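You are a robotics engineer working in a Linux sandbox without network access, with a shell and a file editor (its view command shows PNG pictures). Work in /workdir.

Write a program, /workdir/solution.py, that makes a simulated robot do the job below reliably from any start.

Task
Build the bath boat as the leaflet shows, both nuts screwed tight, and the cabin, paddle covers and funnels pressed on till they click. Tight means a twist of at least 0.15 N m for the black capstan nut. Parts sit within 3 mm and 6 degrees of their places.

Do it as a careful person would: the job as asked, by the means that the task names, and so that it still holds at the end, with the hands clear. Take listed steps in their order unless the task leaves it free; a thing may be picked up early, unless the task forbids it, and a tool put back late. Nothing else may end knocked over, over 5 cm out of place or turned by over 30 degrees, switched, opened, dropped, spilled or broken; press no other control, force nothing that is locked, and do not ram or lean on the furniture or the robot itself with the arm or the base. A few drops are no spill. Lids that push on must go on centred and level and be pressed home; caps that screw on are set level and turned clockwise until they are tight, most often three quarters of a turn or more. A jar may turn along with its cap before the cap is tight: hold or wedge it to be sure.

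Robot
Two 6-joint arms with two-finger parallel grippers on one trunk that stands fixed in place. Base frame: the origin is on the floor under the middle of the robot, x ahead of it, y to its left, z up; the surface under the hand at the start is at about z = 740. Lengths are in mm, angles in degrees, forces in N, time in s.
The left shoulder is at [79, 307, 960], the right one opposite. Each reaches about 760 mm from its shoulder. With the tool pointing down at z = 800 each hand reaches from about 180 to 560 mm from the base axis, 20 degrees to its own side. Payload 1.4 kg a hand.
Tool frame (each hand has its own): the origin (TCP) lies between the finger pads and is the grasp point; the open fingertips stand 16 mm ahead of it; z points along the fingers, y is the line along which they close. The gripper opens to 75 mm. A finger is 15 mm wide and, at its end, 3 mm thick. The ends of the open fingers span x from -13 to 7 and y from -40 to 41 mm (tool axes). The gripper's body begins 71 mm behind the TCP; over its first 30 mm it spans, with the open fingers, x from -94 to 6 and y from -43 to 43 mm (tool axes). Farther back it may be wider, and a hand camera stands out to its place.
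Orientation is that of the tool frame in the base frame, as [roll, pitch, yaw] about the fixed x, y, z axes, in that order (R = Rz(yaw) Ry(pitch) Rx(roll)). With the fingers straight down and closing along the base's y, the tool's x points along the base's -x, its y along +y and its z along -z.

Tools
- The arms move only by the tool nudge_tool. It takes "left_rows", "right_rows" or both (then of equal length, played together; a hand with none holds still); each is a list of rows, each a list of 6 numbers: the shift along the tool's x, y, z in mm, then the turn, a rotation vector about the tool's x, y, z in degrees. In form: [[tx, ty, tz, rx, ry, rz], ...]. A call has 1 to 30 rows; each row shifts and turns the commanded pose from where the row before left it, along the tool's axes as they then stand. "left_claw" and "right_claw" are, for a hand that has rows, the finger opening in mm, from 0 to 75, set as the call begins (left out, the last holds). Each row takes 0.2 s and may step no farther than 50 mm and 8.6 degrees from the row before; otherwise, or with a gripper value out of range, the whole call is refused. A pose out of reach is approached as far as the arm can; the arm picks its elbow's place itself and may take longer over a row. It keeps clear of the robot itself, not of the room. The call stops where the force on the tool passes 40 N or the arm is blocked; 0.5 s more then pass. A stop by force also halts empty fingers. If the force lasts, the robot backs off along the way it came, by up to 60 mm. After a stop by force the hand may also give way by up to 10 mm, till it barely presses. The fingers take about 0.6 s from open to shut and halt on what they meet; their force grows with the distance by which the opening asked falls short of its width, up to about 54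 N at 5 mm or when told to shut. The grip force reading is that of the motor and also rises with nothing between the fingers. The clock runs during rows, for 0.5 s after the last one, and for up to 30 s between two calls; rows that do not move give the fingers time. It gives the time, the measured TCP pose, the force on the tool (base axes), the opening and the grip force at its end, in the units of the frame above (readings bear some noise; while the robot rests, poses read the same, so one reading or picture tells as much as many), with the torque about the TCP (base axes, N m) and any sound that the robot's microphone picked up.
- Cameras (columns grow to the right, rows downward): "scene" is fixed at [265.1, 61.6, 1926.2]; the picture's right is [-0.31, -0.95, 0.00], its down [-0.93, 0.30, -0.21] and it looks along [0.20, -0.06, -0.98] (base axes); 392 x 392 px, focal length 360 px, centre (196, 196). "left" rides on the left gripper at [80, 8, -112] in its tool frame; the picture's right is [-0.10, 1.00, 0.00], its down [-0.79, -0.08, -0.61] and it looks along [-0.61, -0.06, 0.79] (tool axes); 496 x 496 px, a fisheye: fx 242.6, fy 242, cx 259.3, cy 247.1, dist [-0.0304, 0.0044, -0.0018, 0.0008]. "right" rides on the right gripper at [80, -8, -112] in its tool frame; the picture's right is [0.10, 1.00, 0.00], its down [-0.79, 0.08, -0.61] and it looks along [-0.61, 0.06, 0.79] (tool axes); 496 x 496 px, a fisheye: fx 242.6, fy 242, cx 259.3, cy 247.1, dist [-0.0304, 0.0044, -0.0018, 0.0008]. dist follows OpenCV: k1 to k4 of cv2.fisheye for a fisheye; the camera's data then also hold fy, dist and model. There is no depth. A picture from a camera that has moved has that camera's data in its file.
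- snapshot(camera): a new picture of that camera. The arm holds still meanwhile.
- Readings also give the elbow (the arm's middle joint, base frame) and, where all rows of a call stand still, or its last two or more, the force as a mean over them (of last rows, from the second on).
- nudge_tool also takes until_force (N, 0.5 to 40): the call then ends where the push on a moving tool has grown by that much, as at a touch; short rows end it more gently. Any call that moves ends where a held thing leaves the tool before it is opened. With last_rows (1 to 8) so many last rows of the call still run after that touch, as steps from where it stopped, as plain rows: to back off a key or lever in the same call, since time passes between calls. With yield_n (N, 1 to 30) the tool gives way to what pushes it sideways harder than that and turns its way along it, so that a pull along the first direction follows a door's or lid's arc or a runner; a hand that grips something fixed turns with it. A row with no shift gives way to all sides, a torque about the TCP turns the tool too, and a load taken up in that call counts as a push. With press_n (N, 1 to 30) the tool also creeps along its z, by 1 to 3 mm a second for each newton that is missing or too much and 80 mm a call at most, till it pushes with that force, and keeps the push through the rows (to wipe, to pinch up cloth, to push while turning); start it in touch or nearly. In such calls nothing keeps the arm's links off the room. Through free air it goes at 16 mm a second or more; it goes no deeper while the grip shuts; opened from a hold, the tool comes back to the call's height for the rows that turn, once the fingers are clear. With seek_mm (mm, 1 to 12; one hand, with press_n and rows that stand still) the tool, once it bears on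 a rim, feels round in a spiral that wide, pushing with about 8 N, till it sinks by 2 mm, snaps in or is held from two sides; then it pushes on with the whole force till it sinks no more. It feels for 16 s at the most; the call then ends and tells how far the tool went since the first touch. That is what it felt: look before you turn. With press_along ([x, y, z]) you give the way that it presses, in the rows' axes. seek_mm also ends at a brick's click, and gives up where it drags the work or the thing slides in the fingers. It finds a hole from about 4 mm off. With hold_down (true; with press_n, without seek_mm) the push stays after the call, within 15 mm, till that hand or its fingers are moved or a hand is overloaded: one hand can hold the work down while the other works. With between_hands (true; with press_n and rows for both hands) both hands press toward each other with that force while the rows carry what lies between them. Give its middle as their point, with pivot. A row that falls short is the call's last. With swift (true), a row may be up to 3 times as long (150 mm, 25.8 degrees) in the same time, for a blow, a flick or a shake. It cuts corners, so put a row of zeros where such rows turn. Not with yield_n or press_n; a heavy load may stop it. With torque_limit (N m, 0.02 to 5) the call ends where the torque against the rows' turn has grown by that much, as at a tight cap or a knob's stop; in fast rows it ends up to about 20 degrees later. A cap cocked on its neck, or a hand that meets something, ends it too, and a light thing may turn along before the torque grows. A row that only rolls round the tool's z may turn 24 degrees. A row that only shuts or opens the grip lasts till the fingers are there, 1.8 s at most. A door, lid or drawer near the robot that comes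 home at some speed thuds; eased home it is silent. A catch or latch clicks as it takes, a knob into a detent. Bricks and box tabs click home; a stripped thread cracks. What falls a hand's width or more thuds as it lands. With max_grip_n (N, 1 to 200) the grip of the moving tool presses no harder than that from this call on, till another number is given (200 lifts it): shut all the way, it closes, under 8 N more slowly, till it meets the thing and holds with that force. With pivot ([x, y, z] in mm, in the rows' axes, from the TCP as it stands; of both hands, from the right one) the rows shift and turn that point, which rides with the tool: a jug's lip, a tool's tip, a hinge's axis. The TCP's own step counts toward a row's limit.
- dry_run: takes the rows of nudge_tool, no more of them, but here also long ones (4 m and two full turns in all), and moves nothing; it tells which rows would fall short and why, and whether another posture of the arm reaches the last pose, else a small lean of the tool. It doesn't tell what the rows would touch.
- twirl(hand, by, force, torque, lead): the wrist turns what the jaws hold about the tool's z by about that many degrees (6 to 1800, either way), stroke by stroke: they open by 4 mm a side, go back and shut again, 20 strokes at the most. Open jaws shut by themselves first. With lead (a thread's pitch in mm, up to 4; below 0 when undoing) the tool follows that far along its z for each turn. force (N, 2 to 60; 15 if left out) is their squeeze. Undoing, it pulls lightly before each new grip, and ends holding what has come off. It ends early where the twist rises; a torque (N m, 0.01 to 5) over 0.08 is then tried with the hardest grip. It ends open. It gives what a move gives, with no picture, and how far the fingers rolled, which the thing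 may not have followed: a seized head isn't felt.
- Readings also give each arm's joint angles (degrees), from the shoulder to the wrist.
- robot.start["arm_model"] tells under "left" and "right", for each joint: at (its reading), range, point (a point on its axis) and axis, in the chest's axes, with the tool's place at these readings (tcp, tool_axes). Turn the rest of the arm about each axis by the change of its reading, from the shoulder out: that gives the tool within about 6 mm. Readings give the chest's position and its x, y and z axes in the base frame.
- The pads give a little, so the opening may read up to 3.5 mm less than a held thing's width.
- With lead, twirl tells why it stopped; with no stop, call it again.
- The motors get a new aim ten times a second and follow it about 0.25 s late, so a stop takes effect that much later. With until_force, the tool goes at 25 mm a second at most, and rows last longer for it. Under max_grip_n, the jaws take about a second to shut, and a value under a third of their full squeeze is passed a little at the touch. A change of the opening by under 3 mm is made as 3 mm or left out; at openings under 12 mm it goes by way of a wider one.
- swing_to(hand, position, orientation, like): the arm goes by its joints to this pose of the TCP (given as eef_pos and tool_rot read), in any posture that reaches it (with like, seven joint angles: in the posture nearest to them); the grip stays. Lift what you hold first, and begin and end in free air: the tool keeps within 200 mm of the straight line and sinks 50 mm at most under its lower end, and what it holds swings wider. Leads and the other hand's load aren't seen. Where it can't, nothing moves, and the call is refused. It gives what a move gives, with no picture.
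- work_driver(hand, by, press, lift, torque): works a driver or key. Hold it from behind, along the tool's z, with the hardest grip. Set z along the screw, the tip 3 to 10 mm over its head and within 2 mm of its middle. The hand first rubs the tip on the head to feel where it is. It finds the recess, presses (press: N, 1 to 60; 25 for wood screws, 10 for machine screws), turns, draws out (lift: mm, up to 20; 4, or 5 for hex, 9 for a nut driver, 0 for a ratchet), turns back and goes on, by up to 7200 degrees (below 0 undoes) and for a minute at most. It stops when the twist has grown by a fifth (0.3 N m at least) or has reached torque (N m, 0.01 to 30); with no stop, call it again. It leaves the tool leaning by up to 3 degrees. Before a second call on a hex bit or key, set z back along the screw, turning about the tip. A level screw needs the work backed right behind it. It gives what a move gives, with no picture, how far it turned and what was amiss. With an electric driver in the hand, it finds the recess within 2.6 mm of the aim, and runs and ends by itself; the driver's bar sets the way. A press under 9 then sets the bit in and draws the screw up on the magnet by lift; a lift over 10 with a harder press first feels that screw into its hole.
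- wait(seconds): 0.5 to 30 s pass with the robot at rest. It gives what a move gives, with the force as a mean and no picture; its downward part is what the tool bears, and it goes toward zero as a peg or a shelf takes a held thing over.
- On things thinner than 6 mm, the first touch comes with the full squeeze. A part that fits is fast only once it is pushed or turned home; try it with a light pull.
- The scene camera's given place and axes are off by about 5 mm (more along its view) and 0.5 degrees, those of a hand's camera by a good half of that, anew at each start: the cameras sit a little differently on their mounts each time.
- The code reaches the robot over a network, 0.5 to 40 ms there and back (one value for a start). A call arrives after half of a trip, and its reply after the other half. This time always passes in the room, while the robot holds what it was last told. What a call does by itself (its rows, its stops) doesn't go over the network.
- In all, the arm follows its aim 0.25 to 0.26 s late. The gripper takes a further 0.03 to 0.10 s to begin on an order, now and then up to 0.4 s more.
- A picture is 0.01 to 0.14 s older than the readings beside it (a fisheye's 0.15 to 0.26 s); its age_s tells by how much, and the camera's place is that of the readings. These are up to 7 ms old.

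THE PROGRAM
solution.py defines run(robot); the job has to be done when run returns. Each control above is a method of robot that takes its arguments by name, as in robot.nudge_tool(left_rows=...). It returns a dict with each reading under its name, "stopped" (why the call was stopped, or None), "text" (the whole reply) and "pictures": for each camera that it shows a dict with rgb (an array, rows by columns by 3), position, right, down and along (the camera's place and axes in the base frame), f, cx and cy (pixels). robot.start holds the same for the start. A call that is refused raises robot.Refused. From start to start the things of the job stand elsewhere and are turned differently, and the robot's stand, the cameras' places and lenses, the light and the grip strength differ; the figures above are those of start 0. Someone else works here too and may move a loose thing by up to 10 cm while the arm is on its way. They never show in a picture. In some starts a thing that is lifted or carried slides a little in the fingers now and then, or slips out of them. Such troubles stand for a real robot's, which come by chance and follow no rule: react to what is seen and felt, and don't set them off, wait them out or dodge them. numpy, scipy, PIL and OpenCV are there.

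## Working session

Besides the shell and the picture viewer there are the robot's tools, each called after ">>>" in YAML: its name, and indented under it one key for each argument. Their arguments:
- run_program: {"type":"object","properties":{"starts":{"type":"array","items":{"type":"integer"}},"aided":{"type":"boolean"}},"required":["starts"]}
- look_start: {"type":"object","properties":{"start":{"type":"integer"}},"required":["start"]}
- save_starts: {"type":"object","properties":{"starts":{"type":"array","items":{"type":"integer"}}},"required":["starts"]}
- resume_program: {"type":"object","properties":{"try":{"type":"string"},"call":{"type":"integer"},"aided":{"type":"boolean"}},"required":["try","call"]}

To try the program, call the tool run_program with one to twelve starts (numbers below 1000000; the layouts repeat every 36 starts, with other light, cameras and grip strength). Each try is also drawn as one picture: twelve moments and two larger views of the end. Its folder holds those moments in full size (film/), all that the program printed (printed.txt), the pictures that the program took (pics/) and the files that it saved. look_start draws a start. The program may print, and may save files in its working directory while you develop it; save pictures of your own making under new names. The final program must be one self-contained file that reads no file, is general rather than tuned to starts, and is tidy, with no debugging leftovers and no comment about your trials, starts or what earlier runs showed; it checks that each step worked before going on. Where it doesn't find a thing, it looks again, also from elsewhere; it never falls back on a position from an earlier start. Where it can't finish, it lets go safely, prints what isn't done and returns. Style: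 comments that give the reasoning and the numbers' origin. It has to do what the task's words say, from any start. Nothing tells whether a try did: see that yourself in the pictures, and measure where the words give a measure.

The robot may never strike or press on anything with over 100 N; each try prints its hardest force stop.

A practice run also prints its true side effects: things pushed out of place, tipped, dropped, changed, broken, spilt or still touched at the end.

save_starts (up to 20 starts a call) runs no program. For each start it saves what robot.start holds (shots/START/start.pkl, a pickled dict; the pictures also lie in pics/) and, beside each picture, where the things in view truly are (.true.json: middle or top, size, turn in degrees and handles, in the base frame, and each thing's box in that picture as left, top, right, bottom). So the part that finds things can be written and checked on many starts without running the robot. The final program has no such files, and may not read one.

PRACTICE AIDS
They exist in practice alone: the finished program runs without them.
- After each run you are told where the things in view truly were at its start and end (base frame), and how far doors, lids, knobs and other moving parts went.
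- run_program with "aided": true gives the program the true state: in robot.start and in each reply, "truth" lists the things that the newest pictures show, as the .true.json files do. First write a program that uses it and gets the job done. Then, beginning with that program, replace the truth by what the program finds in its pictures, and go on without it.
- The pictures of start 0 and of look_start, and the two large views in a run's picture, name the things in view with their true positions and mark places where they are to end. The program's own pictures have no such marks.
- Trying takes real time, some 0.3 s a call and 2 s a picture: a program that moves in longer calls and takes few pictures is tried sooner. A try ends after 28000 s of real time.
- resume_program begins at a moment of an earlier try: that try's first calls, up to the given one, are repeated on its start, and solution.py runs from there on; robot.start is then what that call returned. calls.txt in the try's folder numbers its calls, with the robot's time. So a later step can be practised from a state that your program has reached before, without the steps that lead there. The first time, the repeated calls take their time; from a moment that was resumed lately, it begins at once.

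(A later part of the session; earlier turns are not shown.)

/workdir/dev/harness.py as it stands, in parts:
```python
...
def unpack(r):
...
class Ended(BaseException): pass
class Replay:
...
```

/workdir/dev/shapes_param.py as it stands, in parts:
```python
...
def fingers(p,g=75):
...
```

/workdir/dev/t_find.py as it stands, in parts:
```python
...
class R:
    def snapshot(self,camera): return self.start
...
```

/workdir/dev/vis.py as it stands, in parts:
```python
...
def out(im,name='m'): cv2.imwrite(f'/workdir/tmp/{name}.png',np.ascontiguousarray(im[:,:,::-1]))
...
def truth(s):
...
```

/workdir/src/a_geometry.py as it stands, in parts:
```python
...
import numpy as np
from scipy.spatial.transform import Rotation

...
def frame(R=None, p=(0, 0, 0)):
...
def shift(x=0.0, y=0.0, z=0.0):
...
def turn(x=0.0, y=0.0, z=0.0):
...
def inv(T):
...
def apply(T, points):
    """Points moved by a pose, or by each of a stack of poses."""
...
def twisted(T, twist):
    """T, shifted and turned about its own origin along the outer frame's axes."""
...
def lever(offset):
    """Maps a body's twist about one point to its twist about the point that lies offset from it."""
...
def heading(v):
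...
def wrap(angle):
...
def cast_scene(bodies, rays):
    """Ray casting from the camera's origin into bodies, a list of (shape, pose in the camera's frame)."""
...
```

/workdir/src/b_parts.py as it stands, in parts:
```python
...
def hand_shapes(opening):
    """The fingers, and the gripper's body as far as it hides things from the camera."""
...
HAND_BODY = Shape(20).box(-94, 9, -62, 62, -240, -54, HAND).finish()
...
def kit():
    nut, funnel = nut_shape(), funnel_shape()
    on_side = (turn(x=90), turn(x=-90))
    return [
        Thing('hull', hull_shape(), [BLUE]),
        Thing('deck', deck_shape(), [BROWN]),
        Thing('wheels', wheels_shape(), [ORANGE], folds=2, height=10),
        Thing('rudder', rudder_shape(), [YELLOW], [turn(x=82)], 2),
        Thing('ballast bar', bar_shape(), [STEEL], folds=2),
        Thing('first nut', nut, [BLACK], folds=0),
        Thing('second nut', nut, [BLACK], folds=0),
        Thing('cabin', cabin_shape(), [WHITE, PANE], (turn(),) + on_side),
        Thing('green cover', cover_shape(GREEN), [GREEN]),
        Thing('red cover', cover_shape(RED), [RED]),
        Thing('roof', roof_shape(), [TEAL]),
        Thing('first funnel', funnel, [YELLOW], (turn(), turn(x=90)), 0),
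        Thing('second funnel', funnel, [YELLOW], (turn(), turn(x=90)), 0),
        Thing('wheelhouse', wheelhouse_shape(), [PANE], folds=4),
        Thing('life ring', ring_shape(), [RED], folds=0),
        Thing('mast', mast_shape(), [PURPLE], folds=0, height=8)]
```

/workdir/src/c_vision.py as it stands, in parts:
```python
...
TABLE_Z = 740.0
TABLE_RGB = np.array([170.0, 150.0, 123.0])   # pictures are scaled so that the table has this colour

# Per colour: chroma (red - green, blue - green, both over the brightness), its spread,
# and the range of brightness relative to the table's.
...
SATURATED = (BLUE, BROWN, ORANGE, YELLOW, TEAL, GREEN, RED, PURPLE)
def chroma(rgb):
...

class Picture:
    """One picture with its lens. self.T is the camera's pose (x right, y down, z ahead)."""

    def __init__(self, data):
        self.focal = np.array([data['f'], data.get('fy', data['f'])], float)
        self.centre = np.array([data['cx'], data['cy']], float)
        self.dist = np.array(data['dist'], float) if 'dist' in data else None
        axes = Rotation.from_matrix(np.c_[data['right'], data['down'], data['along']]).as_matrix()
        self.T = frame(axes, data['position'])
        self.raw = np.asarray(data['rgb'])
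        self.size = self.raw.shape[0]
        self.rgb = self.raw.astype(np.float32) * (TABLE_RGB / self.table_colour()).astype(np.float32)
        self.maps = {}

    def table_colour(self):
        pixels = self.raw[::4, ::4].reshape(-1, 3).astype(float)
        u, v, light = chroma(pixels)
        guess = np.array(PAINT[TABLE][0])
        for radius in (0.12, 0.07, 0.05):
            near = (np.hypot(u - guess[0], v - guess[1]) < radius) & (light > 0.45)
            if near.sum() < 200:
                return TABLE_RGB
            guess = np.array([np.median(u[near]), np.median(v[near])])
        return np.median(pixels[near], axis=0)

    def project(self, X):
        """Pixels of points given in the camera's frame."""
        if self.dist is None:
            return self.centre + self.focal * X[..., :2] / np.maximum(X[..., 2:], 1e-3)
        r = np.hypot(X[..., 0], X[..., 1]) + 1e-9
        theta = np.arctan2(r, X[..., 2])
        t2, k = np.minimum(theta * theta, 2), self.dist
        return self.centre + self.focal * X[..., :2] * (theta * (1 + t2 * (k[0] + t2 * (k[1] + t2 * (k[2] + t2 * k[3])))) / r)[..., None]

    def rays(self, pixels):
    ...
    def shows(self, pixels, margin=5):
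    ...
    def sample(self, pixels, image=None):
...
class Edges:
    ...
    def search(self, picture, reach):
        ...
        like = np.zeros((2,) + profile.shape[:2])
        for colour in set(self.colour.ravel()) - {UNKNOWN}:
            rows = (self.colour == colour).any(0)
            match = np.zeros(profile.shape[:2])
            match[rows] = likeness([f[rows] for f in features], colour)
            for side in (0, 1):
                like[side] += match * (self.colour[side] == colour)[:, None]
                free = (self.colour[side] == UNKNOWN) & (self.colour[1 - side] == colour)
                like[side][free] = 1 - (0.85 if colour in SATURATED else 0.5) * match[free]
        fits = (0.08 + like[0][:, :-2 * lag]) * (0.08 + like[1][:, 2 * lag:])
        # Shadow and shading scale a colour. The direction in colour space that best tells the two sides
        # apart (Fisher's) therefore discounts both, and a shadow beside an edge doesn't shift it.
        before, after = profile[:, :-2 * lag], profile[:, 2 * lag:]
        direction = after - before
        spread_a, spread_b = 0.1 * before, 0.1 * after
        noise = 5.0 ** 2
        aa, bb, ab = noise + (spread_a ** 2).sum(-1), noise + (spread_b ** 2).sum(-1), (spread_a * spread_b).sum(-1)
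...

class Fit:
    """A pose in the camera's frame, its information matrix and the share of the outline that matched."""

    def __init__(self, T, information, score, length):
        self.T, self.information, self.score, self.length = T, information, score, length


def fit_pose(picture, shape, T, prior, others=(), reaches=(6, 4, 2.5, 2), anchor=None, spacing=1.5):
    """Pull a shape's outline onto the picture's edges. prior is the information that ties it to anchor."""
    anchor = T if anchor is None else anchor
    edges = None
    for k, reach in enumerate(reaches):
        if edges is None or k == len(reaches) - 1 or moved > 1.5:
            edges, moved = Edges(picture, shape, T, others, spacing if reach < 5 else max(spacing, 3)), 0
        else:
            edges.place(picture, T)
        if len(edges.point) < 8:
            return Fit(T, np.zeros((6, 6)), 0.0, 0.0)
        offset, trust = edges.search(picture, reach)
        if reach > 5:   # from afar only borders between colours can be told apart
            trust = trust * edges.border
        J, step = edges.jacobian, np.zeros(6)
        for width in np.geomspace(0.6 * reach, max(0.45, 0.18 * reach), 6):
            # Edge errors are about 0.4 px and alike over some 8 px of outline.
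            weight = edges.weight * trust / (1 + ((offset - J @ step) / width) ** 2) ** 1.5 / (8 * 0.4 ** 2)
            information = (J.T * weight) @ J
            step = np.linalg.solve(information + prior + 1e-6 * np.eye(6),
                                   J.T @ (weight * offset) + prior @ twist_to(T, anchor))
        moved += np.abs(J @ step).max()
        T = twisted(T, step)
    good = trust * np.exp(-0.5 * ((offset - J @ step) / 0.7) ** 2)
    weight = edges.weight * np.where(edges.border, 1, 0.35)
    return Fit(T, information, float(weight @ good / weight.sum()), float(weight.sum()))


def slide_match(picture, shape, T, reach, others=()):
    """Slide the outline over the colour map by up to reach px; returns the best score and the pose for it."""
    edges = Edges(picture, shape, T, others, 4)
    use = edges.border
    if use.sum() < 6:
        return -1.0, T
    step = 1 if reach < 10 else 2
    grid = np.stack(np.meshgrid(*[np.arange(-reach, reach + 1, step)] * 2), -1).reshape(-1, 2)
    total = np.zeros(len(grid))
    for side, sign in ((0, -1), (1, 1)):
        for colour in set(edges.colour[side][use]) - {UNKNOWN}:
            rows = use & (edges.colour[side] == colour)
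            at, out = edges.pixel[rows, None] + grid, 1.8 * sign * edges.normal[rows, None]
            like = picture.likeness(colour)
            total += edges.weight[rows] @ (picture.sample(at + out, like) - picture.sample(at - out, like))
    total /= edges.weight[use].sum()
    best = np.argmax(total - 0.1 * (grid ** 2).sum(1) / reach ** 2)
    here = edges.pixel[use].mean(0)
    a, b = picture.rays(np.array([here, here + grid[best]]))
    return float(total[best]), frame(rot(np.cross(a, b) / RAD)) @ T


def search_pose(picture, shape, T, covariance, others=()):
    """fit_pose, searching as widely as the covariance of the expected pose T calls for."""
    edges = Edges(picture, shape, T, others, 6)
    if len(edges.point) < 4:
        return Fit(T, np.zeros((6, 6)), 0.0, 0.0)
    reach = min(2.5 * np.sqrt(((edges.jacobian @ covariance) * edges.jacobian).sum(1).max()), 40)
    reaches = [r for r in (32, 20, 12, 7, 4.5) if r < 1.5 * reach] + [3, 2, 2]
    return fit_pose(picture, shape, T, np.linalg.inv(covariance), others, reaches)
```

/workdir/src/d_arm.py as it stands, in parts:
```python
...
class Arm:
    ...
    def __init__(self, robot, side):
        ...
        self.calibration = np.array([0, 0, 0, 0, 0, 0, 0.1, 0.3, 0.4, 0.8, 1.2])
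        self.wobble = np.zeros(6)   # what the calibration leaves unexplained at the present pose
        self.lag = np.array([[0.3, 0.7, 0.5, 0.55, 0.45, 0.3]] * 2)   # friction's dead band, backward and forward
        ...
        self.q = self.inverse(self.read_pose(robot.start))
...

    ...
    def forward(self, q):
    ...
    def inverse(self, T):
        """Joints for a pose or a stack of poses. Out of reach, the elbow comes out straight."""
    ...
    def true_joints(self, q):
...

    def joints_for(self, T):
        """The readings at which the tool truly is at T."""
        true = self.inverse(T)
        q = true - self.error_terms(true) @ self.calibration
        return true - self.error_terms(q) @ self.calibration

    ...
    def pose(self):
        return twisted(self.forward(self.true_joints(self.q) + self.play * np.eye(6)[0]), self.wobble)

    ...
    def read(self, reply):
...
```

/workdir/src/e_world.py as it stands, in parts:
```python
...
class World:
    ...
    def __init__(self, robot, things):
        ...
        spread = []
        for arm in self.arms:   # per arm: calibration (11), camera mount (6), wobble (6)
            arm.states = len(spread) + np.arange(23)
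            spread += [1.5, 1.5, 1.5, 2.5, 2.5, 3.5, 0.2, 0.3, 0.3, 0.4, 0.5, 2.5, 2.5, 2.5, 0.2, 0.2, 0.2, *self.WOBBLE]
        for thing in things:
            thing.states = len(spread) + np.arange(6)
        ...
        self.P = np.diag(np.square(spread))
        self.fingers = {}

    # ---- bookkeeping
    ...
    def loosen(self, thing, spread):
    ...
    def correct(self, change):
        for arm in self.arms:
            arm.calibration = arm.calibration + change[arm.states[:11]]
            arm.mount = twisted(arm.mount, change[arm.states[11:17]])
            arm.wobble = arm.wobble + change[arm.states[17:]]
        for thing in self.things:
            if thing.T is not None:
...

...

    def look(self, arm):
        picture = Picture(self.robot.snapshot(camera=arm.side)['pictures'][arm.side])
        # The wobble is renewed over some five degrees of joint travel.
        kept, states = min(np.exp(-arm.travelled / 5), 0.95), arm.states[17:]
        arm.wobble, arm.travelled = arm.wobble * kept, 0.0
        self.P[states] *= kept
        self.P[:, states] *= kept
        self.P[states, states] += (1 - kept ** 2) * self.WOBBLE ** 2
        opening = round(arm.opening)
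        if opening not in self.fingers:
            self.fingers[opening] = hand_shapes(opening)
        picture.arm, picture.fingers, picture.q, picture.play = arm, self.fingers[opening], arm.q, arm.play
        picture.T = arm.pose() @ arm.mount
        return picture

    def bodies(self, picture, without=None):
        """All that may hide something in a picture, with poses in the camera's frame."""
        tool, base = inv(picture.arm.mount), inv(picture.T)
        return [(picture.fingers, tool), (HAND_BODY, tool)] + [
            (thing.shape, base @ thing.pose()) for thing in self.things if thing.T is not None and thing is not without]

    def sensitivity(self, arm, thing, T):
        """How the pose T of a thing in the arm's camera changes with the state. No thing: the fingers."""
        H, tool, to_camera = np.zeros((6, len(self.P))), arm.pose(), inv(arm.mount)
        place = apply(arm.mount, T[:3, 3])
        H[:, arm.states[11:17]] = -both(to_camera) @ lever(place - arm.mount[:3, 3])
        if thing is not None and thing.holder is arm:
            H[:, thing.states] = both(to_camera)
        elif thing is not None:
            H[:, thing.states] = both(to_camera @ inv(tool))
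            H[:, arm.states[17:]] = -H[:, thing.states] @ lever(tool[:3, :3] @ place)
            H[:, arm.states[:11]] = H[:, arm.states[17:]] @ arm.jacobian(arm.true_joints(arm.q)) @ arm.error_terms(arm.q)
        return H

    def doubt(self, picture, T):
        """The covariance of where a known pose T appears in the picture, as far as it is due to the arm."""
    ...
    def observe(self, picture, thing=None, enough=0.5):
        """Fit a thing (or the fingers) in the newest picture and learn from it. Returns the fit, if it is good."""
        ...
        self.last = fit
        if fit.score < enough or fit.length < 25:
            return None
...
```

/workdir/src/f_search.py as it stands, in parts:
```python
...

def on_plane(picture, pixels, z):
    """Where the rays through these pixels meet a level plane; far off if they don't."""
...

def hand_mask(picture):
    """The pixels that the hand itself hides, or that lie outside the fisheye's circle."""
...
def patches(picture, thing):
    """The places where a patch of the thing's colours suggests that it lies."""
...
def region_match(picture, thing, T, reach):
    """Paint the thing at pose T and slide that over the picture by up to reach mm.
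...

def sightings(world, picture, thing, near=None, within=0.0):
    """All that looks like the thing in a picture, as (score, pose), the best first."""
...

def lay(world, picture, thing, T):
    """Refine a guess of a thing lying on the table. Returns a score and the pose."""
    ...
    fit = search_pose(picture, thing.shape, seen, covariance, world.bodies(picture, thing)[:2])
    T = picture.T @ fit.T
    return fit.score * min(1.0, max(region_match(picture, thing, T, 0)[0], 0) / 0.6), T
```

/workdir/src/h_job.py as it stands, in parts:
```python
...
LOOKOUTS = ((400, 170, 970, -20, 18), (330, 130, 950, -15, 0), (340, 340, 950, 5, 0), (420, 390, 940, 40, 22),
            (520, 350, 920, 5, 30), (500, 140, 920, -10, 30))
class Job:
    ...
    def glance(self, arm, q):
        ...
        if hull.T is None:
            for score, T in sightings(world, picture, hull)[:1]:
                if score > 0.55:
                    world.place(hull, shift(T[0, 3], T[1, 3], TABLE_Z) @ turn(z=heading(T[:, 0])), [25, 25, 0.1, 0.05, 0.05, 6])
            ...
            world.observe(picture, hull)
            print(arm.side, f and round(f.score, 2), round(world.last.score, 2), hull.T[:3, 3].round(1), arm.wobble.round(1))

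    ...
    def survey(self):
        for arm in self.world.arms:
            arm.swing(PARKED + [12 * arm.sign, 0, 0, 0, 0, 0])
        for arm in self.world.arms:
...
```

```bash
cd /workdir && python3 - <<'EOF'
s=open('src/d_arm.py').read()
s=s.replace('''        self.wobble = np.zeros(6) ''','''        self.base = np.array([0, 0, 0, 0, -0.6, 0.0])   # the twist by which the whole arm stands off, at the shoulder
        self.wobble = np.zeros(6) ''')
s=s.replace('''        true = self.inverse(T)
''','''        true = self.inverse(inv(self.footing()) @ T)
''')
s=s.replace('''    def joints_for(self''','''    def footing(self):
        return twisted(shift(*self.shoulder), self.base) @ shift(*-self.shoulder)

    def pose_at(self, q):
        return self.footing() @ self.forward(self.true_joints(q))

    def joints_for(self''')
s=s.replace("return twisted(self.forward(self.true_joints(self.q) + self.play * np.eye(6)[0]), self.wobble)","return twisted(self.pose_at(self.q + self.play * np.eye(6)[0]), self.wobble)")
open('src/d_arm.py','w').write(s)

s=open('src/e_world.py').read()
s=s.replace('''calibration (11), camera mount (6), wobble (6)
            arm.states = len(spread) + np.arange(23)
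            spread += [1.5, 1.5, 1.5, 2.5, 2.5, 3.5, 0.2, 0.3, 0.3, 0.4, 0.5, 2.5, 2.5, 2.5, 0.2, 0.2, 0.2, *self.WOBBLE]
''','''calibration, base, camera mount, wobble
            arm.states = np.split(len(spread) + np.arange(29), [11, 17, 23])
            spread += [1.5, 1.5, 1.5, 2.5, 2.5, 3.5, 0.2, 0.3, 0.3, 0.4, 0.5, 6, 6, 1, 0.4, 0.4, 0,
                       2.5, 2.5, 2.5, 0.2, 0.2, 0.2, *self.WOBBLE]
''')
s=s.replace('''            arm.calibration = arm.calibration + change[arm.states[:11]]
            arm.mount = twisted(arm.mount, change[arm.states[11:17]])
            arm.wobble = arm.wobble + change[arm.states[17:]]
''','''            calibration, base, mount, wobble = (change[states] for states in arm.states)
            arm.calibration, arm.base, arm.wobble = arm.calibration + calibration, arm.base + base, arm.wobble + wobble
            arm.mount = twisted(arm.mount, mount)
''')
a=s.index('    def look(self');b=s.index('    def bodies')
s=s[:a]+'''    def look(self, arm):
        picture = Picture(self.robot.snapshot(camera=arm.side)['pictures'][arm.side])
        opening = round(arm.opening)
        if opening not in self.fingers:
            self.fingers[opening] = hand_shapes(opening)
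        picture.arm, picture.fingers, picture.q, picture.play = arm, self.fingers[opening], arm.q, arm.play
        self.renew_wobble(arm)
        picture.T = arm.pose() @ arm.mount
        return picture

    def renew_wobble(self, arm):
        """The wobble is forgotten over some five degrees of joint travel."""
        kept, states = min(np.exp(-arm.travelled / 5), 0.95), arm.states[3]
        arm.wobble, arm.travelled = arm.wobble * kept, 0.0
        self.P[states] *= kept
        self.P[:, states] *= kept
        self.P[states, states] += (1 - kept ** 2) * self.WOBBLE ** 2

    def review(self, pictures, things):
        """Go through earlier pictures again, as if the arms stood where they took them."""
        now = [(arm.q, arm.play) for arm in self.arms]
        for picture in pictures:
            arm = picture.arm
            arm.q, arm.play, arm.travelled = picture.q, picture.play, np.inf
            self.renew_wobble(arm)
            picture.T = arm.pose() @ arm.mount
            for thing in things:
                self.observe(picture, thing)
        for arm, stand in zip(self.arms, now):
            (arm.q, arm.play), arm.travelled = stand, np.inf
            self.renew_wobble(arm)

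'''+s[b:]
s=s.replace('''        H[:, arm.states[11:17]] = -both''','''        calibration, base, mount, wobble = arm.states
        H[:, mount] = -both''')
s=s.replace('''            H[:, arm.states[17:]] = -H[:, thing.states] @ lever(tool[:3, :3] @ place)
            H[:, arm.states[:11]] = H[:, arm.states[17:]] @ arm''','''            H[:, wobble] = -H[:, thing.states] @ lever(tool[:3, :3] @ place)
            H[:, base] = H[:, wobble] @ lever(tool[:3, 3] - arm.shoulder)
            H[:, calibration] = H[:, wobble] @ arm''')
s=s.replace("if fit.score < enough or fit.length < 25:","if fit.score < enough or fit.support < 0.4 * enough or fit.length < 25:")
open('src/e_world.py','w').write(s)

s=open('src/c_vision.py').read()
a=s.index('class Fit:');b=s.index('def fit_pose')
s=s[:a]+'''class Fit:
    """A pose in the camera's frame and its information matrix.

    score is the share of the outline (length, in px) that matched; support is that share among
    the edges which fix the worst direction: long sides that match don't vouch for the ends.
    """

    def __init__(self, T, information=np.zeros((6, 6)), score=0.0, support=0.0, length=0.0):
        self.T, self.information, self.score, self.support, self.length = T, information, score, support, length


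'''+s[b:]
s=s.replace("return Fit(T, np.zeros((6, 6)), 0.0, 0.0)","return Fit(T)")
s=s.replace('''    return Fit(T, information, float(weight @ good / weight.sum()), float(weight.sum()))''','''    support = eigh((J.T * weight * good) @ J + 3 * prior, (J.T * weight) @ J + 3 * prior, eigvals_only=True)[0]
    return Fit(T, information, weight @ good / weight.sum(), support, weight.sum())''')
a=s.index('def slide_match');b=s.index('def search_pose')
s=s[:a]+s[b:]
open('src/c_vision.py','w').write(s)
s=open('src/a_geometry.py').read()
s=s.replace("from scipy.spatial.transform","from scipy.linalg import eigh\nfrom scipy.spatial.transform")
open('src/a_geometry.py','w').write(s)
s=open('src/h_job.py').read()
s=s.replace('''        for arm in self.world.arms:
            for k in range(len(LOOKOUTS)):''','''        doubt = self.world.P.copy()
        for arm in self.world.arms:
            for k in range(len(LOOKOUTS)):''')
s+='''        # The first pictures were fitted from a poor guess, so start the filter anew from where it has got to.
        hull = self.part['hull']
        for _ in range(2):
            self.world.P = doubt.copy()
            self.world.loosen(hull, [25, 25, 0.1, 0.05, 0.05, 6])
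            self.world.review(self.pictures[::-1], [None, hull])
'''
s=s.replace("round(world.last.score, 2),","round(world.last.score, 2), round(world.last.support, 2),")
open('src/h_job.py','w').write(s)
EOF
cd dev; export OMP_NUM_THREADS=1 OPENBLAS_NUM_THREADS=1; cat > t_f.py <<'EOF'
from vis import *
from harness import *
from h_job import *
import contextlib,io
for s in (1,8,11,16):
    j=Job(Replay(f'013_start{s}'));o=j.world.observe;log=[]
    def spy(p,t=None,**k):
        f=o(p,t,**k)
        if t is not None: log.append((j.world.last.score,j.world.last.support,np.linalg.norm(p.arm.wobble[:3]),np.linalg.norm(p.arm.wobble[3:])))
        return f
    j.world.observe=spy;t0=time.time()
    with contextlib.redirect_stdout(io.StringIO()): j.survey()
    H=j.part['hull'].T;t=[t for t in truth(s) if 'hull' in t['name']][0]
    print(s,apply(H,[-17,0,30])-t['centre'],heading(H[:,0])-t['yaw'],[a.base for a in j.world.arms],time.time()-t0)
    log=np.array(log);n=len(j.pictures)
    print((100*log[-n:][::-1]).round().astype(int).T)
    if s==8: print((100*log[:n]).round().astype(int).T)
    j.robot=j.world.robot=None;j.world.observe=None;del j.world.observe
    for a in j.world.arms: a.robot=None
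    for p in j.pictures: p.maps={};p.rgb=None
    pickle.dump(j,open(f'/workdir/tmp/job{s}.pkl','wb'))
EOF
python3 t_f.py
```

```text
Traceback (most recent call last):
  File "/workdir/dev/t_f.py", line 12, in <module>
    with contextlib.redirect_stdout(io.StringIO()): j.survey()
                                                    ~~~~~~~~^^
  File "/workdir/src/h_job.py", line 57, in survey
    self.calibrate(arm)
    ~~~~~~~~~~~~~~^^^^^
  File "/workdir/src/h_job.py", line 47, in calibrate
    self.glance(arm, [home, visited[-1]])
    ~~~~~~~~~~~^^^^^^^^^^^^^^^^^^^^^^^^^^
  File "/workdir/src/h_job.py", line 28, in glance
    picture = world.look(arm)
  File "/workdir/src/e_world.py", line 70, in look
    picture = Picture(self.robot.snapshot(camera=arm.side)['pictures'][arm.side])
                      ~~~~~~~~~~~~~~~~~~~^^^^^^^^^^^^^^^^^
  File "/workdir/dev/harness.py", line 38, in call
    if s.n>=len(s.L) or s.L[s.n][0]!=name: raise Ended((s.n,name))
                                           ^^^^^^^^^^^^^^^^^^^^^^^
harness.Ended: (52, 'snapshot')
```

```bash
cd /workdir/dev; python3 - <<'EOF'
s=open('harness.py').read()
a=s.index("            s.n+=1\n            if s.n>=len(s.L)")
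s=s[:a]+'''            k=s.n+1
            while k<len(s.L) and s.L[k][0]!='snapshot': k+=1
            if name!='snapshot':
                k-=1
                while s.L[k][0]=='snapshot': k-=1
                return {**s.L[k][2],'stopped':None,'text':''}
            if k>=len(s.L): raise Ended(k)
            s.n=k;return unpack(s.L[k][2])
        return call
'''
open('harness.py','w').write(s)
EOF
export OMP_NUM_THREADS=1 OPENBLAS_NUM_THREADS=1; python3 t_f.py
```

```text
1 [-5.56  5.12 -0.  ] 0.11953038005518124 [array([-0.09, -1.2 ,  0.28, -0.76, -1.41,  0.  ]), array([-0.38,  0.34,  0.15,  0.3 , -0.99,  0.  ])] 15.74257493019104
[[ 83  83  78  90   0  97  73  83  70  70  81  83  82  90  79  81  79   0   0  64  69  87  81  92  85  90  71  84]
 [ 80  79  75  83   0  91  68  74  45  51  78  77  69  65  75  78  74   0   0  56  59  76  79  84  71  79  48  68]
 [ 42 118  47  27   0  26  32  27   6  24  10  15   8   0  56  36  18   0   0  21  58  92  51  78  34  15   4   1]
 [  7  23   7   4   0   6   6   4   2   3   7   7   6   0  23   9   9   0   0   6  12  10  16  10   9   3   7   0]]
8 [3.99 4.27 0.03] -0.23478660932789808 [array([-4.42,  1.62, -1.21,  0.35, -0.89,  0.  ]), array([ 2.59, -0.91, -1.64,  0.3 , -1.37,  0.  ])] 18.55609917640686
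[[ 81  88  82  73  77  81  78  79  81  83  84  86  80  84  82  79  81  84  82  85  85  82  85  80  86  85  80  85]
 [ 58  75  74  70  72  56  49  71  74  71  46  75  68  73  77  78  73  84  76  74  79  60  79  68  69  74  69  77]
 [ 62  36  12  16  71 133 166  95  80 216  66 210   8   1   9  48  13  42  59  65  40  79  26  47  45  29  17   0]
 [ 23  13  12   6  12  29  15  17  11  15  13   4   5   0   4  21   3  15  18  15   8  10   1   6   8  10   4   0]]
[[ 79  85  72  76  79  81  81  79  81  84  83  87  79  83  82  80  82  87  84  85  85  83  85  80  87  85  80  85]
 [ 49  70  31  69  72  54  66  70  75  72  56  78  73  75  66  76  70  84  75  69  78  60  77  69  71  74  71  78]
 [  2  29  15  19  29  61  48 155  77  92  88  74  70 383   3  36  24   5  59  38  20  31  60 114  66 100  68  84]
 [  1   8   7   7   6  14  15  22  13   7  12   6  20  19   1  15   9   1  15   7  12   8  13  20  11  17  12   7]]
11 [ 2.56 -1.83  0.02] 0.07694197043522877 [array([-0.92,  0.02, -1.42, -0.26, -0.96,  0.  ]), array([-0.63,  0.13, -0.02,  0.07, -1.26,  0.  ])] 13.886605501174927
[[82 80 80  0 68 86 71 80 82 83 85 79 77 79 87 74 83  0 55 92 67 86 82 86 86 90 82 84]
 [68 69 65  0 66 67 63 69 64 74 69 65 62 58 85 69 80  0 50 70 54 74 73 82 65 81 57 79]
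 [40 25 24  0 14 60 31 20 57 47 16 14 11  1 46 75 61  0 22 50 12 19 75 15  4 16  5  0]
 [10 10  8  0  6 14  7  4 14  3  4  6  3  0  7 20 14  0  8  7  2  4 12  2  5  6  6  0]]
16 [-1.5   2.48  0.01] 0.9588956397348909 [array([ 1.92, -5.1 ,  0.41, -0.28, -0.91,  0.  ]), array([-2.25,  5.17, -0.85, -0.03, -0.74,  0.  ])] 14.652529954910278
[[ 83  79  85  81  76  77  84  88  80  85  82  91  79  80  80  71  78   0  87  76  81  84  85  85  87  76  76  81]
 [ 74  71  82  74  70  70  73  77  61  78  76  75  69  66  65  55  70   0  86  63  80  82  78  79  69  39  64  61]
 [ 43  86  38  29  25  25  33  90   9  40  23  42  10   0  49  33  31   0  12 142  50  24  85  20   3  22   1   0]
 [ 10  23   8   7   4   5   5  17   6   7   6   5   2   0  22  11  21   0   5  30  13   3  12   6   2   5   3   0]]
```

```bash
cd /workdir/dev; export OMP_NUM_THREADS=1 OPENBLAS_NUM_THREADS=1; cat > tools.py <<'EOF'
from vis import *
from harness import *
from h_job import *
NAMES={'blue boat hull':['hull'],'steel ballast bar':['ballast bar'],'orange paddle wheels':['wheels'],'yellow rudder':['rudder'],'brown boat deck':['deck'],'teal cabin roof':['roof'],'cream wheelhouse':['wheelhouse'],'white mast':['mast'],'life ring':['life ring'],'black capstan nut':['first nut','second nut'],'red paddle cover':['red cover'],'green paddle cover':['green cover'],'white boat cabin':['cabin'],'yellow boat funnel':['first funnel','second funnel']}
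def load(s):
    j=pickle.load(open(f'/workdir/tmp/job{s}.pkl','rb'))
    for p in j.pictures:
        p.rgb=p.raw.astype(np.float32)*(TABLE_RGB/p.table_colour()).astype(np.float32)
        p.T=p.arm.pose_at(p.q+p.play*np.eye(6)[0])@p.arm.mount
    return j
def truths(s):
    D={}
    for t in truth(s):
        D[[n for n in NAMES[t['name']] if n not in D][0]]=t
    return D
def true_poses(t,thing):
    c=np.array(t['centre']);n=thing.name;Z=turn(z=t['yaw']);Rs=[Z]
    if 'cover' in n: Rs=[Z,Z@turn(z=180)]
    if t['tilt']>20:
        if 'funnel' in n: Rs=[turn(z=a)@turn(y=90) for a in range(0,360,15)]
        else: Rs=[Z@turn(x=a*t['tilt']) for a in(1,-1)]
    return [frame(R,c)@shift(*-thing.shape.middle) for R in Rs]
EOF
cat > t_g.py <<'EOF'
from tools import *
S={};K={t.name:t for t in kit()}
def collect(p,shape,T,others):
    px=p.project(apply(T,shape.corners));lo=np.maximum(px.min(0).astype(int)-6,0);hi=np.minimum(px.max(0).astype(int)+6,495)
    g=np.stack(np.meshgrid(np.arange(lo[0],hi[0]),np.arange(lo[1],hi[1])),-1)
    d,c,o=cast_scene([(shape,T)]+others,p.rays(g.reshape(-1,2)));c=np.where(o>0,-2,c).reshape(g.shape[:2]);ok=p.shows(g)
    for k in set(c.ravel())-{-2}:
        m=(cv2.erode((c==k).astype(np.uint8),np.ones((3,3) if k!=-1 else (7,7)))>0)&ok
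        v=p.rgb[g[m][:,1],g[m][:,0]]
        if len(v): S.setdefault(max(k,0),[]).append(v[np.random.permutation(len(v))[:150]])
for s in(1,8,11,16):
    j=load(s)
    for p in j.pictures:
        oth=j.world.bodies(p)[:2]
        for n,t in truths(s).items():
            th=K[n];Ts=true_poses(t,th);X=apply(inv(p.T),t['centre'])
            if np.linalg.norm(X)>380 or not p.shows(p.project(X),25) or hand_mask(p)[tuple(p.project(X).astype(int)[::-1])]: continue
            sc,T=max((region_match(p,th,T,12) for T in Ts),key=lambda x:x[0])
            sc,T=lay(j.world,p,th,T)
            f=search_pose(p,th.shape,inv(p.T)@T,np.eye(6),oth)
            if f.score>0.45: collect(p,th.shape,f.T,oth)
    for p in j.pictures[::3]: collect(p,p.fingers,inv(p.arm.mount),[(HAND_BODY,inv(p.arm.mount))])
S={k:np.vstack(v) for k,v in S.items()};pickle.dump(S,open('/workdir/tmp/col.pkl','wb'))
EOF
python3 t_g.py; cat > t_h.py <<'EOF'
from tools import *
S=pickle.load(open('/workdir/tmp/col.pkl','rb'));N='TABLE BLUE BROWN ORANGE YELLOW TEAL GREEN RED PURPLE WHITE CREAM STEEL BLACK WOOD PANE STRIPED HAND GLARE'.split()
A=np.full((700,700,3),255,np.uint8);B=A.copy()
for k in sorted(S):
    v=S[k];u,w,l=chroma(v);print(N[k],len(v),'u',np.percentile(u,[5,50,95]),'v',np.percentile(w,[5,50,95]),'l',np.percentile(l,[2,50,98]))
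    if k in(GLARE,STRIPED): continue
    i=np.random.permutation(len(v))[:2500]
    col={TABLE:(200,200,200),WHITE:(0,0,255),STEEL:(255,0,0),CREAM:(0,200,0),HAND:(255,0,255)}.get(k)
    for im,sc,o in((A,200,(260,330)),(B,1000,(250,280))):
        x=(o[0]+sc*u[i]).astype(int).clip(0,699);y=(o[1]-sc*w[i]).astype(int).clip(0,699);im[y,x]=v[i].clip(0,255) if col is None else col
out(np.hstack([A,B]))
EOF
python3 t_h.py
```

```text
TABLE 42900 u [0.02 0.16 0.36] v [-0.36 -0.21 -0.1 ] l [0.31 0.92 1.27]
BLUE 10950 u [-0.53 -0.33 -0.11] v [0.25 0.52 0.83] l [0.15 0.41 0.76]
BROWN 5100 u [0.48 0.54 0.67] v [-0.49 -0.41 -0.36] l [0.24 0.63 0.81]
ORANGE 600 u [0.52 0.94 1.08] v [-0.71 -0.65 -0.41] l [0.32 0.56 0.88]
YELLOW 3300 u [0.17 0.36 0.47] v [-0.94 -0.85 -0.59] l [0.39 0.98 1.33]
TEAL 1500 u [-0.78 -0.68 -0.53] v [-0.25 -0.18 -0.09] l [0.28 0.54 0.78]
GREEN 4050 u [-0.72 -0.61 -0.32] v [-0.79 -0.69 -0.46] l [0.24 0.6  1.07]
RED 900 u [1.   1.21 1.32] v [-0.22 -0.15 -0.11] l [0.28 0.53 0.74]
WHITE 1650 u [0.02 0.07 0.16] v [-0.2  -0.1  -0.07] l [0.71 1.35 1.66]
STEEL 900 u [-0.02  0.07  0.12] v [-0.16 -0.08 -0.02] l [0.62 1.03 1.52]
BLACK 6409 u [0.07 0.13 0.26] v [-0.3  -0.15 -0.07] l [0.09 0.32 0.63]
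PANE 366 u [-0.18 -0.12 -0.08] v [-0.03  0.01  0.07] l [0.34 0.49 0.58]
STRIPED 2700 u [0.05 0.36 1.2 ] v [-0.19 -0.14 -0.09] l [0.41 0.94 1.56]
HAND 6000 u [0.09 0.16 0.23] v [-0.26 -0.18 -0.1 ] l [0.18 0.29 0.45]
GLARE 5762 u [-0.52 -0.01  0.98] v [-0.6   0.13  0.79] l [0.21 0.51 0.91]
```

View /workdir/tmp/m.png

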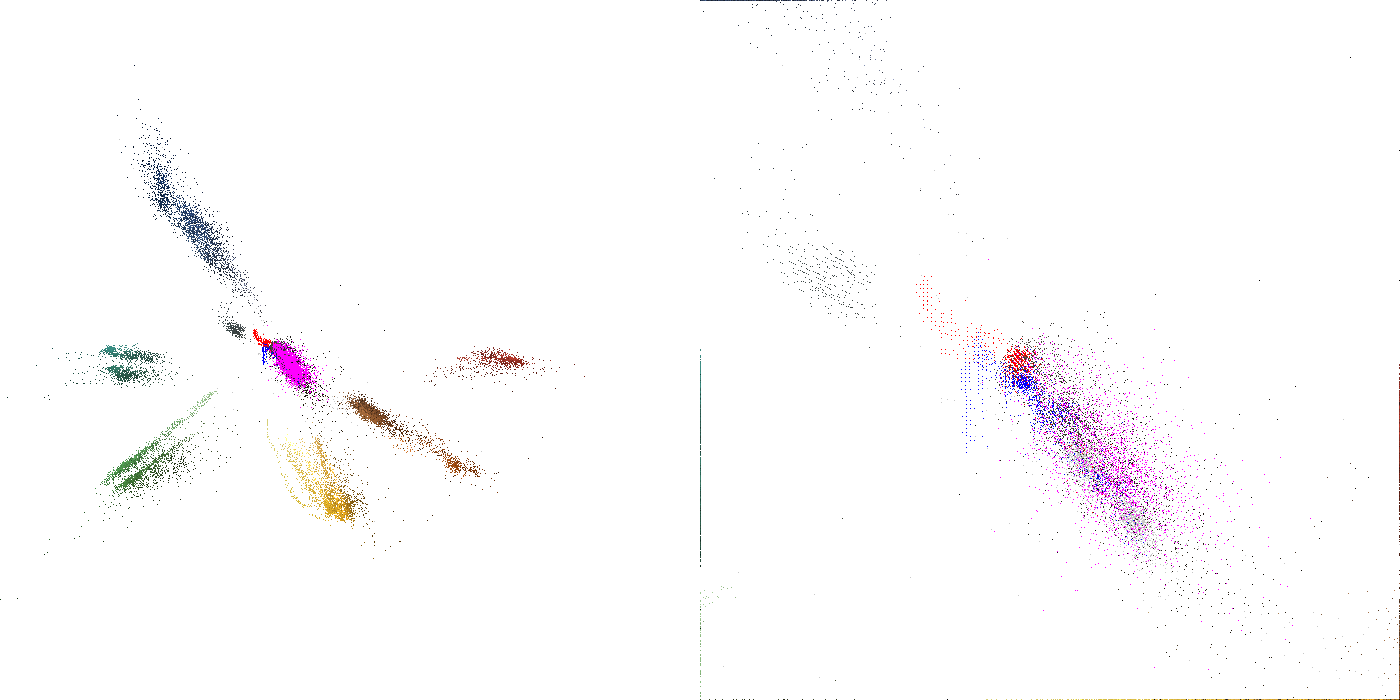

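```bash
cd /workdir && python3 - <<'EOF'
s=open('src/c_vision.py').read()
a=s.index('# Per colour');b=s.index('class Picture')
s=s[:a]+'''# Chroma is red - green and blue - green, both over the brightness. Sheen and shade move a paint along
# a line in it. Per colour: that line's two ends, the spread about it, and the range of brightness (table: 1).
PAINT = {
    TABLE: ((0.11, -0.15), (0.25, -0.31), 0.025, (0.42, 1.45)), BLUE: ((-0.08, 0.2), (-0.55, 0.85), 0.09, (0.1, 1.1)),
    BROWN: ((0.46, -0.37), (0.7, -0.5), 0.05, (0.15, 1.1)), ORANGE: ((0.7, -0.52), (1.1, -0.7), 0.07, (0.25, 1.2)),
    YELLOW: ((0.22, -0.62), (0.42, -0.95), 0.1, (0.3, 1.5)), TEAL: ((-0.35, -0.18), (-0.9, -0.18), 0.07, (0.15, 1.1)),
    GREEN: ((-0.22, -0.42), (-0.72, -0.8), 0.09, (0.15, 1.3)), RED: ((0.7, -0.17), (1.45, -0.15), 0.08, (0.15, 1.2)),
    PURPLE: ((0.3, 0.25), (0.65, 0.95), 0.12, (0.15, 1.1)), WHITE: ((0.03, -0.08), (0.1, -0.13), 0.03, (0.6, 2.2)),
    CREAM: ((0.03, -0.12), (0.17, -0.3), 0.035, (0.6, 2.2)), STEEL: ((-0.02, -0.03), (0.08, -0.1), 0.025, (0.5, 1.8)),
    BLACK: ((0.05, -0.06), (0.2, -0.24), 0.04, (0.0, 0.43)), WOOD: ((0.33, -0.33), (0.48, -0.42), 0.04, (0.25, 1.2)),
    PANE: ((-0.05, -0.02), (-0.4, 0.25), 0.06, (0.1, 0.75)), HAND: ((0.07, -0.08), (0.23, -0.26), 0.04, (0.0, 0.48)),
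}
NEUTRAL = (WHITE, CREAM, STEEL, BLACK, HAND, STRIPED)


def chroma(rgb):
    light = rgb.mean(-1) + 3
    return (rgb[..., 0] - rgb[..., 1]) / light, (rgb[..., 2] - rgb[..., 1]) / light, light / TABLE_RGB.mean()


def likeness(features, colour):
    """0 to 1: how well pixels match a colour."""
    if colour == GLARE:
        return np.full(features[0].shape, 0.8)
    if colour == STRIPED:
        return np.maximum(likeness(features, RED), likeness(features, WHITE))
    u, v, light = features
    (u0, v0), (u1, v1), spread, (darkest, brightest) = PAINT[colour]
    u, v, du, dv = u - u0, v - v0, u1 - u0, v1 - v0
    along = np.clip((u * du + v * dv) / (du * du + dv * dv), 0, 1)
    off = ((u - along * du) ** 2 + (v - along * dv) ** 2) / (spread + 0.006 / light) ** 2   # dark pixels are grainier
    off = off + (np.maximum(np.maximum(darkest - light, light - brightest), 0) / 0.06) ** 2
    return 1 / (1 + off * off / 8)


'''+s[b:]
s=s.replace("(0.85 if colour in SATURATED else 0.5)","(0.5 if colour in NEUTRAL else 0.85)")
s=s.replace("guess = np.array(PAINT[TABLE][0])","guess = np.array(chroma(TABLE_RGB)[:2])")
open('src/c_vision.py','w').write(s)
EOF
cd dev; export OMP_NUM_THREADS=1 OPENBLAS_NUM_THREADS=1; cat > t_i.py <<'EOF'
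from tools import *
for s in(1,8,11,16):
    j=load(s)
    for arm in j.world.arms:
        C=[];D=[]
        for p in j.pictures:
            if p.arm is not arm: continue
            C.append(chroma(p.table_colour()))
            g=np.stack(np.meshgrid(*[np.arange(0,496,6)]*2),-1).reshape(-1,2);X=on_plane(p,g,740)
            m=(X[:,0]>330)&(X[:,0]<600)&(np.abs(X[:,1])<420)&~hand_mask(p)[g[:,1],g[:,0]];v=p.raw[g[m,1],g[m,0]].astype(float);u,w,l=chroma(v);v=v[(np.hypot(u-.15,w+.2)<.2)&(l>.4)]
            D.append(chroma(np.median(v,0)))
        C=np.array(C);D=np.array(D);print(s,arm.side,C.min(0),C.max(0),'|',D.min(0),D.max(0))
EOF
python3 t_i.py
```

```text
1 left [ 0.1  -0.23  0.92] [ 0.16 -0.13  1.33] | [ 0.15 -0.23  0.87] [ 0.17 -0.21  1.03]
1 right [ 0.05 -0.2   0.92] [ 0.11 -0.11  1.34] | [ 0.1  -0.21  0.91] [ 0.15 -0.18  1.15]
8 left [ 0.07 -0.19  0.88] [ 0.13 -0.11  1.38] | [ 0.12 -0.2   0.9 ] [ 0.13 -0.17  1.28]
8 right [ 0.08 -0.19  0.96] [ 0.14 -0.1   1.29] | [ 0.13 -0.19  0.99] [ 0.15 -0.16  1.34]
11 left [ 0.1  -0.18  1.02] [ 0.16 -0.1   1.28] | [ 0.15 -0.19  1.01] [ 0.16 -0.17  1.27]
11 right [ 0.11 -0.21  1.09] [ 0.17 -0.13  1.35] | [ 0.16 -0.21  1.01] [ 0.17 -0.19  1.25]
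16 left [ 0.11 -0.18  1.07] [ 0.17 -0.11  1.4 ] | [ 0.16 -0.19  0.9 ] [ 0.17 -0.16  1.39]
16 right [ 0.11 -0.19  1.09] [ 0.17 -0.11  1.3 ] | [ 0.17 -0.19  1.03] [ 0.18 -0.18  1.42]
```

```bash
cd /workdir && python3 - <<'EOF'
s=open('src/c_vision.py').read()
a=s.index('    def table_colour');b=s.index('    def project')
s=s[:a]+'''    def table_colour(self, usual):
        """The median colour where the middle of the table is in view: it undoes colour cast and exposure."""
        pixels = np.stack(np.meshgrid(*[np.arange(0, self.size, 5)] * 2), -1).reshape(-1, 2)
        x, y, _ = self.on_plane(pixels, TABLE_Z).T
        rgb = self.raw[pixels[:, 1], pixels[:, 0]].astype(float)
        u, v, light = chroma(rgb)
        table = (np.abs(x - 460) < 170) & (np.abs(y) < 450) & (np.hypot(u - 0.15, v + 0.2) < 0.15) & (light > 0.5)
        return np.median(rgb[table], axis=0) if table.sum() > 150 else usual

    def on_plane(self, pixels, z):
        """Where the rays through these pixels meet a level plane; far off if they don't."""
        rays = self.rays(pixels) @ self.T[:3, :3].T
        return self.T[:3, 3] + rays * ((z - self.T[2, 3]) / np.minimum(rays[..., 2:], -0.02))

'''+s[b:]
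s=s.replace("def __init__(self, data):","def __init__(self, data, usual=TABLE_RGB):")
s=s.replace("        self.rgb = self.raw.astype(np.float32) * (TABLE_RGB / self.table_colour()).astype(np.float32)\n","        self.table = self.table_colour(usual)\n        self.rgb = self.raw.astype(np.float32) * (TABLE_RGB / self.table).astype(np.float32)\n")
open('src/c_vision.py','w').write(s)
s=open('src/e_world.py').read()
s=s.replace("['pictures'][arm.side])\n","['pictures'][arm.side], self.table[arm.side])\n        self.table[arm.side] = picture.table\n")
s=s.replace("        self.fingers = {}\n","        self.fingers, self.table = {}, {'left': TABLE_RGB, 'right': TABLE_RGB}\n")
open('src/e_world.py','w').write(s)
s=open('src/f_search.py').read()
a=s.index('def on_plane');b=s.index('def hand_mask')
s=s[:a]+s[b:]
s=s.replace('on_plane(picture, ','picture.on_plane(')
a=s.index('def sightings');b=s.index('def lay(')
s=s[:a]+'''def in_view(picture, place, radius):
    """How well a picture shows a ball: the share of it that is clear, over the square of its distance in m."""
    around = place + radius * np.array([[0, 0, 0], [1, 0, 0], [-1, 0, 0], [0, 1, 0], [0, -1, 0], [0.7, 0.7, 0], [-0.7, 0.7, 0],
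                                        [0.7, -0.7, 0], [-0.7, -0.7, 0]])
    pixels = picture.project(apply(inv(picture.T), around))
    clear = picture.shows(pixels) & (picture.sample(pixels, hand_mask(picture).astype(np.float32)) < 0.5)
    return clear.mean() ** 4 / (np.linalg.norm(place - picture.T[:3, 3]) / 1000) ** 2


def guess_pose(world, picture, thing, place):
    """Try every way in which the thing could lie at a place. Returns the best score and pose."""
    guesses = []
    for rest in thing.rests:
        span = 360 if rest[2, 2] < 0.99 else 360 / thing.folds if thing.folds else 1
        for yaw in np.arange(0, span, 15):
            T = shift(place[0], place[1], TABLE_Z) @ turn(z=yaw) @ rest
            guesses.append(region_match(picture, thing, T, 8 + 0.5 * thing.shape.radius))
    guesses.sort(key=lambda guess: -guess[0])
    return [lay(world, picture, thing, T) for score, T in guesses[:4] if score > max(0.2, 0.7 * guesses[0][0])]


def sightings(world, pictures, thing, allowed=lambda place: True):
    """All that looks like the thing in these pictures, as (score, pose), the best first.

    What lies on the table shows at the same place from everywhere; the leaflet's drawings don't.
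    """
    places = np.array([place for picture in pictures for place in patches(picture, thing) if allowed(place)]).reshape(-1, 3)
    found, size = [], 12 + 0.6 * thing.shape.radius
    for _ in range(8):
        if len(places) == 0:
            break
        near = np.linalg.norm(places[:, None] - places, axis=2) < size
        group = near[np.argmax(near.sum(1))]
        place, places = np.median(places[group], axis=0), places[~group]
        quality = np.array([in_view(picture, place, 0.8 * thing.shape.radius) for picture in pictures])
        views = [pictures[i] for i in np.argsort(-quality)[:4] if quality[i] >= 0.25 * quality.max()]
        if group.sum() < 0.5 * len(views):
            continue
        options = []
        for score, T in guess_pose(world, views[0], thing, place):
            others = [region_match(picture, thing, T, 5)[0] for picture in views[1:]]
            options.append((score * np.clip(np.mean(others or [1]) / 0.6, 0, 1), T))
        if options:
            found.append(max(options, key=lambda option: option[0]))
    return sorted(found, key=lambda option: -option[0])


'''+s[b:]
s=s.replace("    T = picture.T @ fit.T\n    return fit.score * min","    T = picture.T @ fit.T\n    return (fit.score + fit.support) / 2 * min")
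open('src/f_search.py','w').write(s)
s=open('src/h_job.py').read()
s=s.replace("sightings(world, picture, hull)","sightings(world, [picture], hull)").replace("score > 0.55","score > 0.45")
open('src/h_job.py','w').write(s)
s=open('src/b_parts.py').read()
s=s.replace("[WHITE, PANE]","[WHITE]")
open('src/b_parts.py','w').write(s)
s=open('dev/tools.py').read()
s=s.replace("p.table_colour()","p.table")
open('dev/tools.py','w').write(s)
EOF
cd dev; export OMP_NUM_THREADS=1 OPENBLAS_NUM_THREADS=1; python3 t_f.py | grep array; cat > t_j.py <<'EOF'
from tools import *
for s in map(int,sys.argv[1:]):
    j=load(s);TR=truths(s);print('==',s)
    for th in kit()[1:]:
        if th.name.startswith('second'): continue
        t0=time.time();S=sightings(j.world,j.pictures,th);o=[]
        for sc,T in S[:4]:
            m=apply(T,th.shape.middle);n=min(TR,key=lambda n:np.linalg.norm(m-TR[n]['centre']));d=np.linalg.norm((m-TR[n]['centre'])[:2])
            if d>30: o.append(f'{sc:.2f}@({m[0]:.0f},{m[1]:.0f})')
            elif n.split()[-1]!=th.name.split()[-1]: o.append(f'{sc:.2f}@{n}')
            else: o.append(f"{sc:.2f} OK d{d:.0f} y{wrap(heading(T[:,0])-TR[n]['yaw']):.0f}")
        print(f'{th.name:13s}{time.time()-t0:4.1f}s',' | '.join(o))
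EOF
python3 t_j.py 1 8 > /tmp/a.txt & python3 t_j.py 11 16 > /tmp/b.txt; wait; cat /tmp/a.txt /tmp/b.txt
```

```text
1 [-5.65  5.09 -0.01] 0.1417484227299468 [array([-0.24, -1.21,  0.88, -0.76, -1.48,  0.  ]), array([-0.21,  0.23,  0.24,  0.31, -1.  ,  0.  ])] 12.898329973220825
8 [5.13 1.01 0.02] -0.5659042658566307 [array([-2.68,  1.51, -0.99,  0.34, -0.94,  0.  ]), array([ 0.78, -0.6 , -0.47,  0.21, -1.36,  0.  ])] 13.22437834739685
11 [ 2.66 -2.38  0.01] 0.0078080335512993315 [array([-0.53, -0.01, -1.16, -0.22, -0.94,  0.  ]), array([-0.88,  0.12, -0.  , -0.01, -1.18,  0.  ])] 13.207181453704834
16 [-0.62  0.97  0.  ] 0.717273599752744 [array([ 3.39, -4.84,  0.55, -0.28, -0.9 ,  0.  ]), array([-3.77,  5.01, -0.61, -0.05, -0.74,  0.  ])] 11.388748407363892
== 1
deck          2.2s 0.80 OK d8 y0
wheels        0.9s 0.59 OK d6 y-180 | 0.55 OK d8 y-180
rudder        1.6s 0.79 OK d5 y2 | 0.37@first funnel | 0.27@second funnel | 0.00@(694,156)
ballast bar   1.3s 0.52 OK d6 y-179 | 0.07@(595,230) | 0.06@(572,386)
first nut     0.6s 0.77 OK d12 y124 | 0.45 OK d6 y-22 | 0.02@(140,185)
cabin         7.3s 0.35 OK d9 y1 | 0.13@(658,4) | 0.09@(175,-205) | 0.03@(171,-0)
green cover   1.6s 0.77 OK d7 y-0 | 0.00@(683,150)
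red cover     0.8s 0.81 OK d11 y-179
roof          0.8s 0.88 OK d11 y0
first funnel  1.3s 0.63 OK d7 y40 | 0.51 OK d6 y109 | 0.19@rudder | 0.00@(679,166)
wheelhouse    1.7s 0.03@(605,196) | 0.01@(537,375) | 0.01@(606,240) | 0.01@(444,107)
life ring     0.5s 0.58 OK d8 y79 | 0.13@red cover | 0.08@(709,32) | 0.05@(742,36)
mast          0.5s 0.25 OK d6 y81
== 8
deck          1.9s 0.81 OK d7 y-0
wheels        0.4s 0.57 OK d4 y-179
rudder        1.2s 0.74 OK d5 y-1 | 0.37@second funnel | 0.15@first funnel | 0.00@(972,75)
ballast bar   0.8s 0.32 OK d5 y-0
first nut     0.5s 0.69 OK d2 y-47 | 0.14 OK d14 y37 | 0.01@(563,176) | 0.00@(359,-164)
cabin         6.1s 0.19 OK d7 y0 | 0.14@(282,36) | 0.13@(314,2) | 0.11@(309,126)
green cover   0.7s 0.82 OK d8 y-1 | 0.00@(905,147)
red cover     0.3s 0.87 OK d7 y180
roof          0.3s 0.81 OK d8 y-0
first funnel  0.8s 0.54 OK d5 y-139 | 0.44 OK d4 y91 | 0.27@rudder
wheelhouse    2.2s 0.03@cabin | 0.03@(937,116) | 0.02@(500,107) | 0.01@(788,158)
life ring     0.4s 0.51 OK d7 y-69 | 0.13@red cover | 0.02@(1037,32) | 0.00@(976,-31)
mast          0.3s 0.08 OK d4 y96
== 11
deck          1.5s 0.81 OK d3 y-0
wheels        0.4s 0.59 OK d2 y179
rudder        1.2s 0.78 OK d2 y-1 | 0.36@second funnel | 0.19@first funnel
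ballast bar   1.2s 0.63 OK d4 y-0 | 0.34@(333,-458) | 0.02@(824,63)
first nut     0.8s 0.78 OK d4 y-153 | 0.68 OK d4 y-80 | 0.11@(512,569) | 0.02@first funnel
cabin         6.2s 0.72 OK d1 y-0 | 0.16@(734,-331) | 0.00@(279,180) | 0.00@(232,54)
green cover   1.1s 0.82 OK d7 y-1
red cover     0.7s 0.85 OK d4 y180
roof          0.8s 0.84 OK d5 y-1
first funnel  0.9s 0.71 OK d3 y83 | 0.61 OK d3 y-134 | 0.26@rudder
wheelhouse    2.0s 0.03@(773,-51) | 0.02@(744,-79) | 0.02@(338,-145) | 0.02@(482,0)
life ring     0.3s 0.54 OK d5 y162 | 0.20@red cover | 0.07@(804,-308)
mast          0.3s 0.17 OK d3 y133
== 16
deck          1.7s 0.83 OK d4 y0 | 0.78 OK d2 y0
wheels        0.5s 0.65 OK d2 y178 | 0.56 OK d1 y-178
rudder        0.6s 0.59 OK d2 y1 | 0.28@second funnel | 0.17@first funnel
ballast bar   0.5s 0.25 OK d15 y0 | 0.02@(734,318)
first nut     0.3s 0.64 OK d1 y35 | 0.61 OK d1 y-55 | 0.00@(564,-19) | 0.00@ballast bar
cabin         4.3s 0.17 OK d1 y-0 | 0.07@(773,86) | 0.06@(739,240) | 0.04@(298,-159)
green cover   0.5s 0.82 OK d2 y0
red cover     0.3s 0.74 OK d3 y-180
roof          0.3s 0.80 OK d2 y0
first funnel  0.5s 0.52 OK d2 y-121 | 0.49 OK d2 y79 | 0.26@rudder
wheelhouse    1.0s 0.08@(771,87) | 0.06@(732,311) | 0.03@(814,225) | 0.02@(743,187)
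life ring     0.2s 0.56 OK d1 y-24 | 0.12@red cover | 0.02@(851,-81)
mast          0.2s 0.07 OK d5 y80
```

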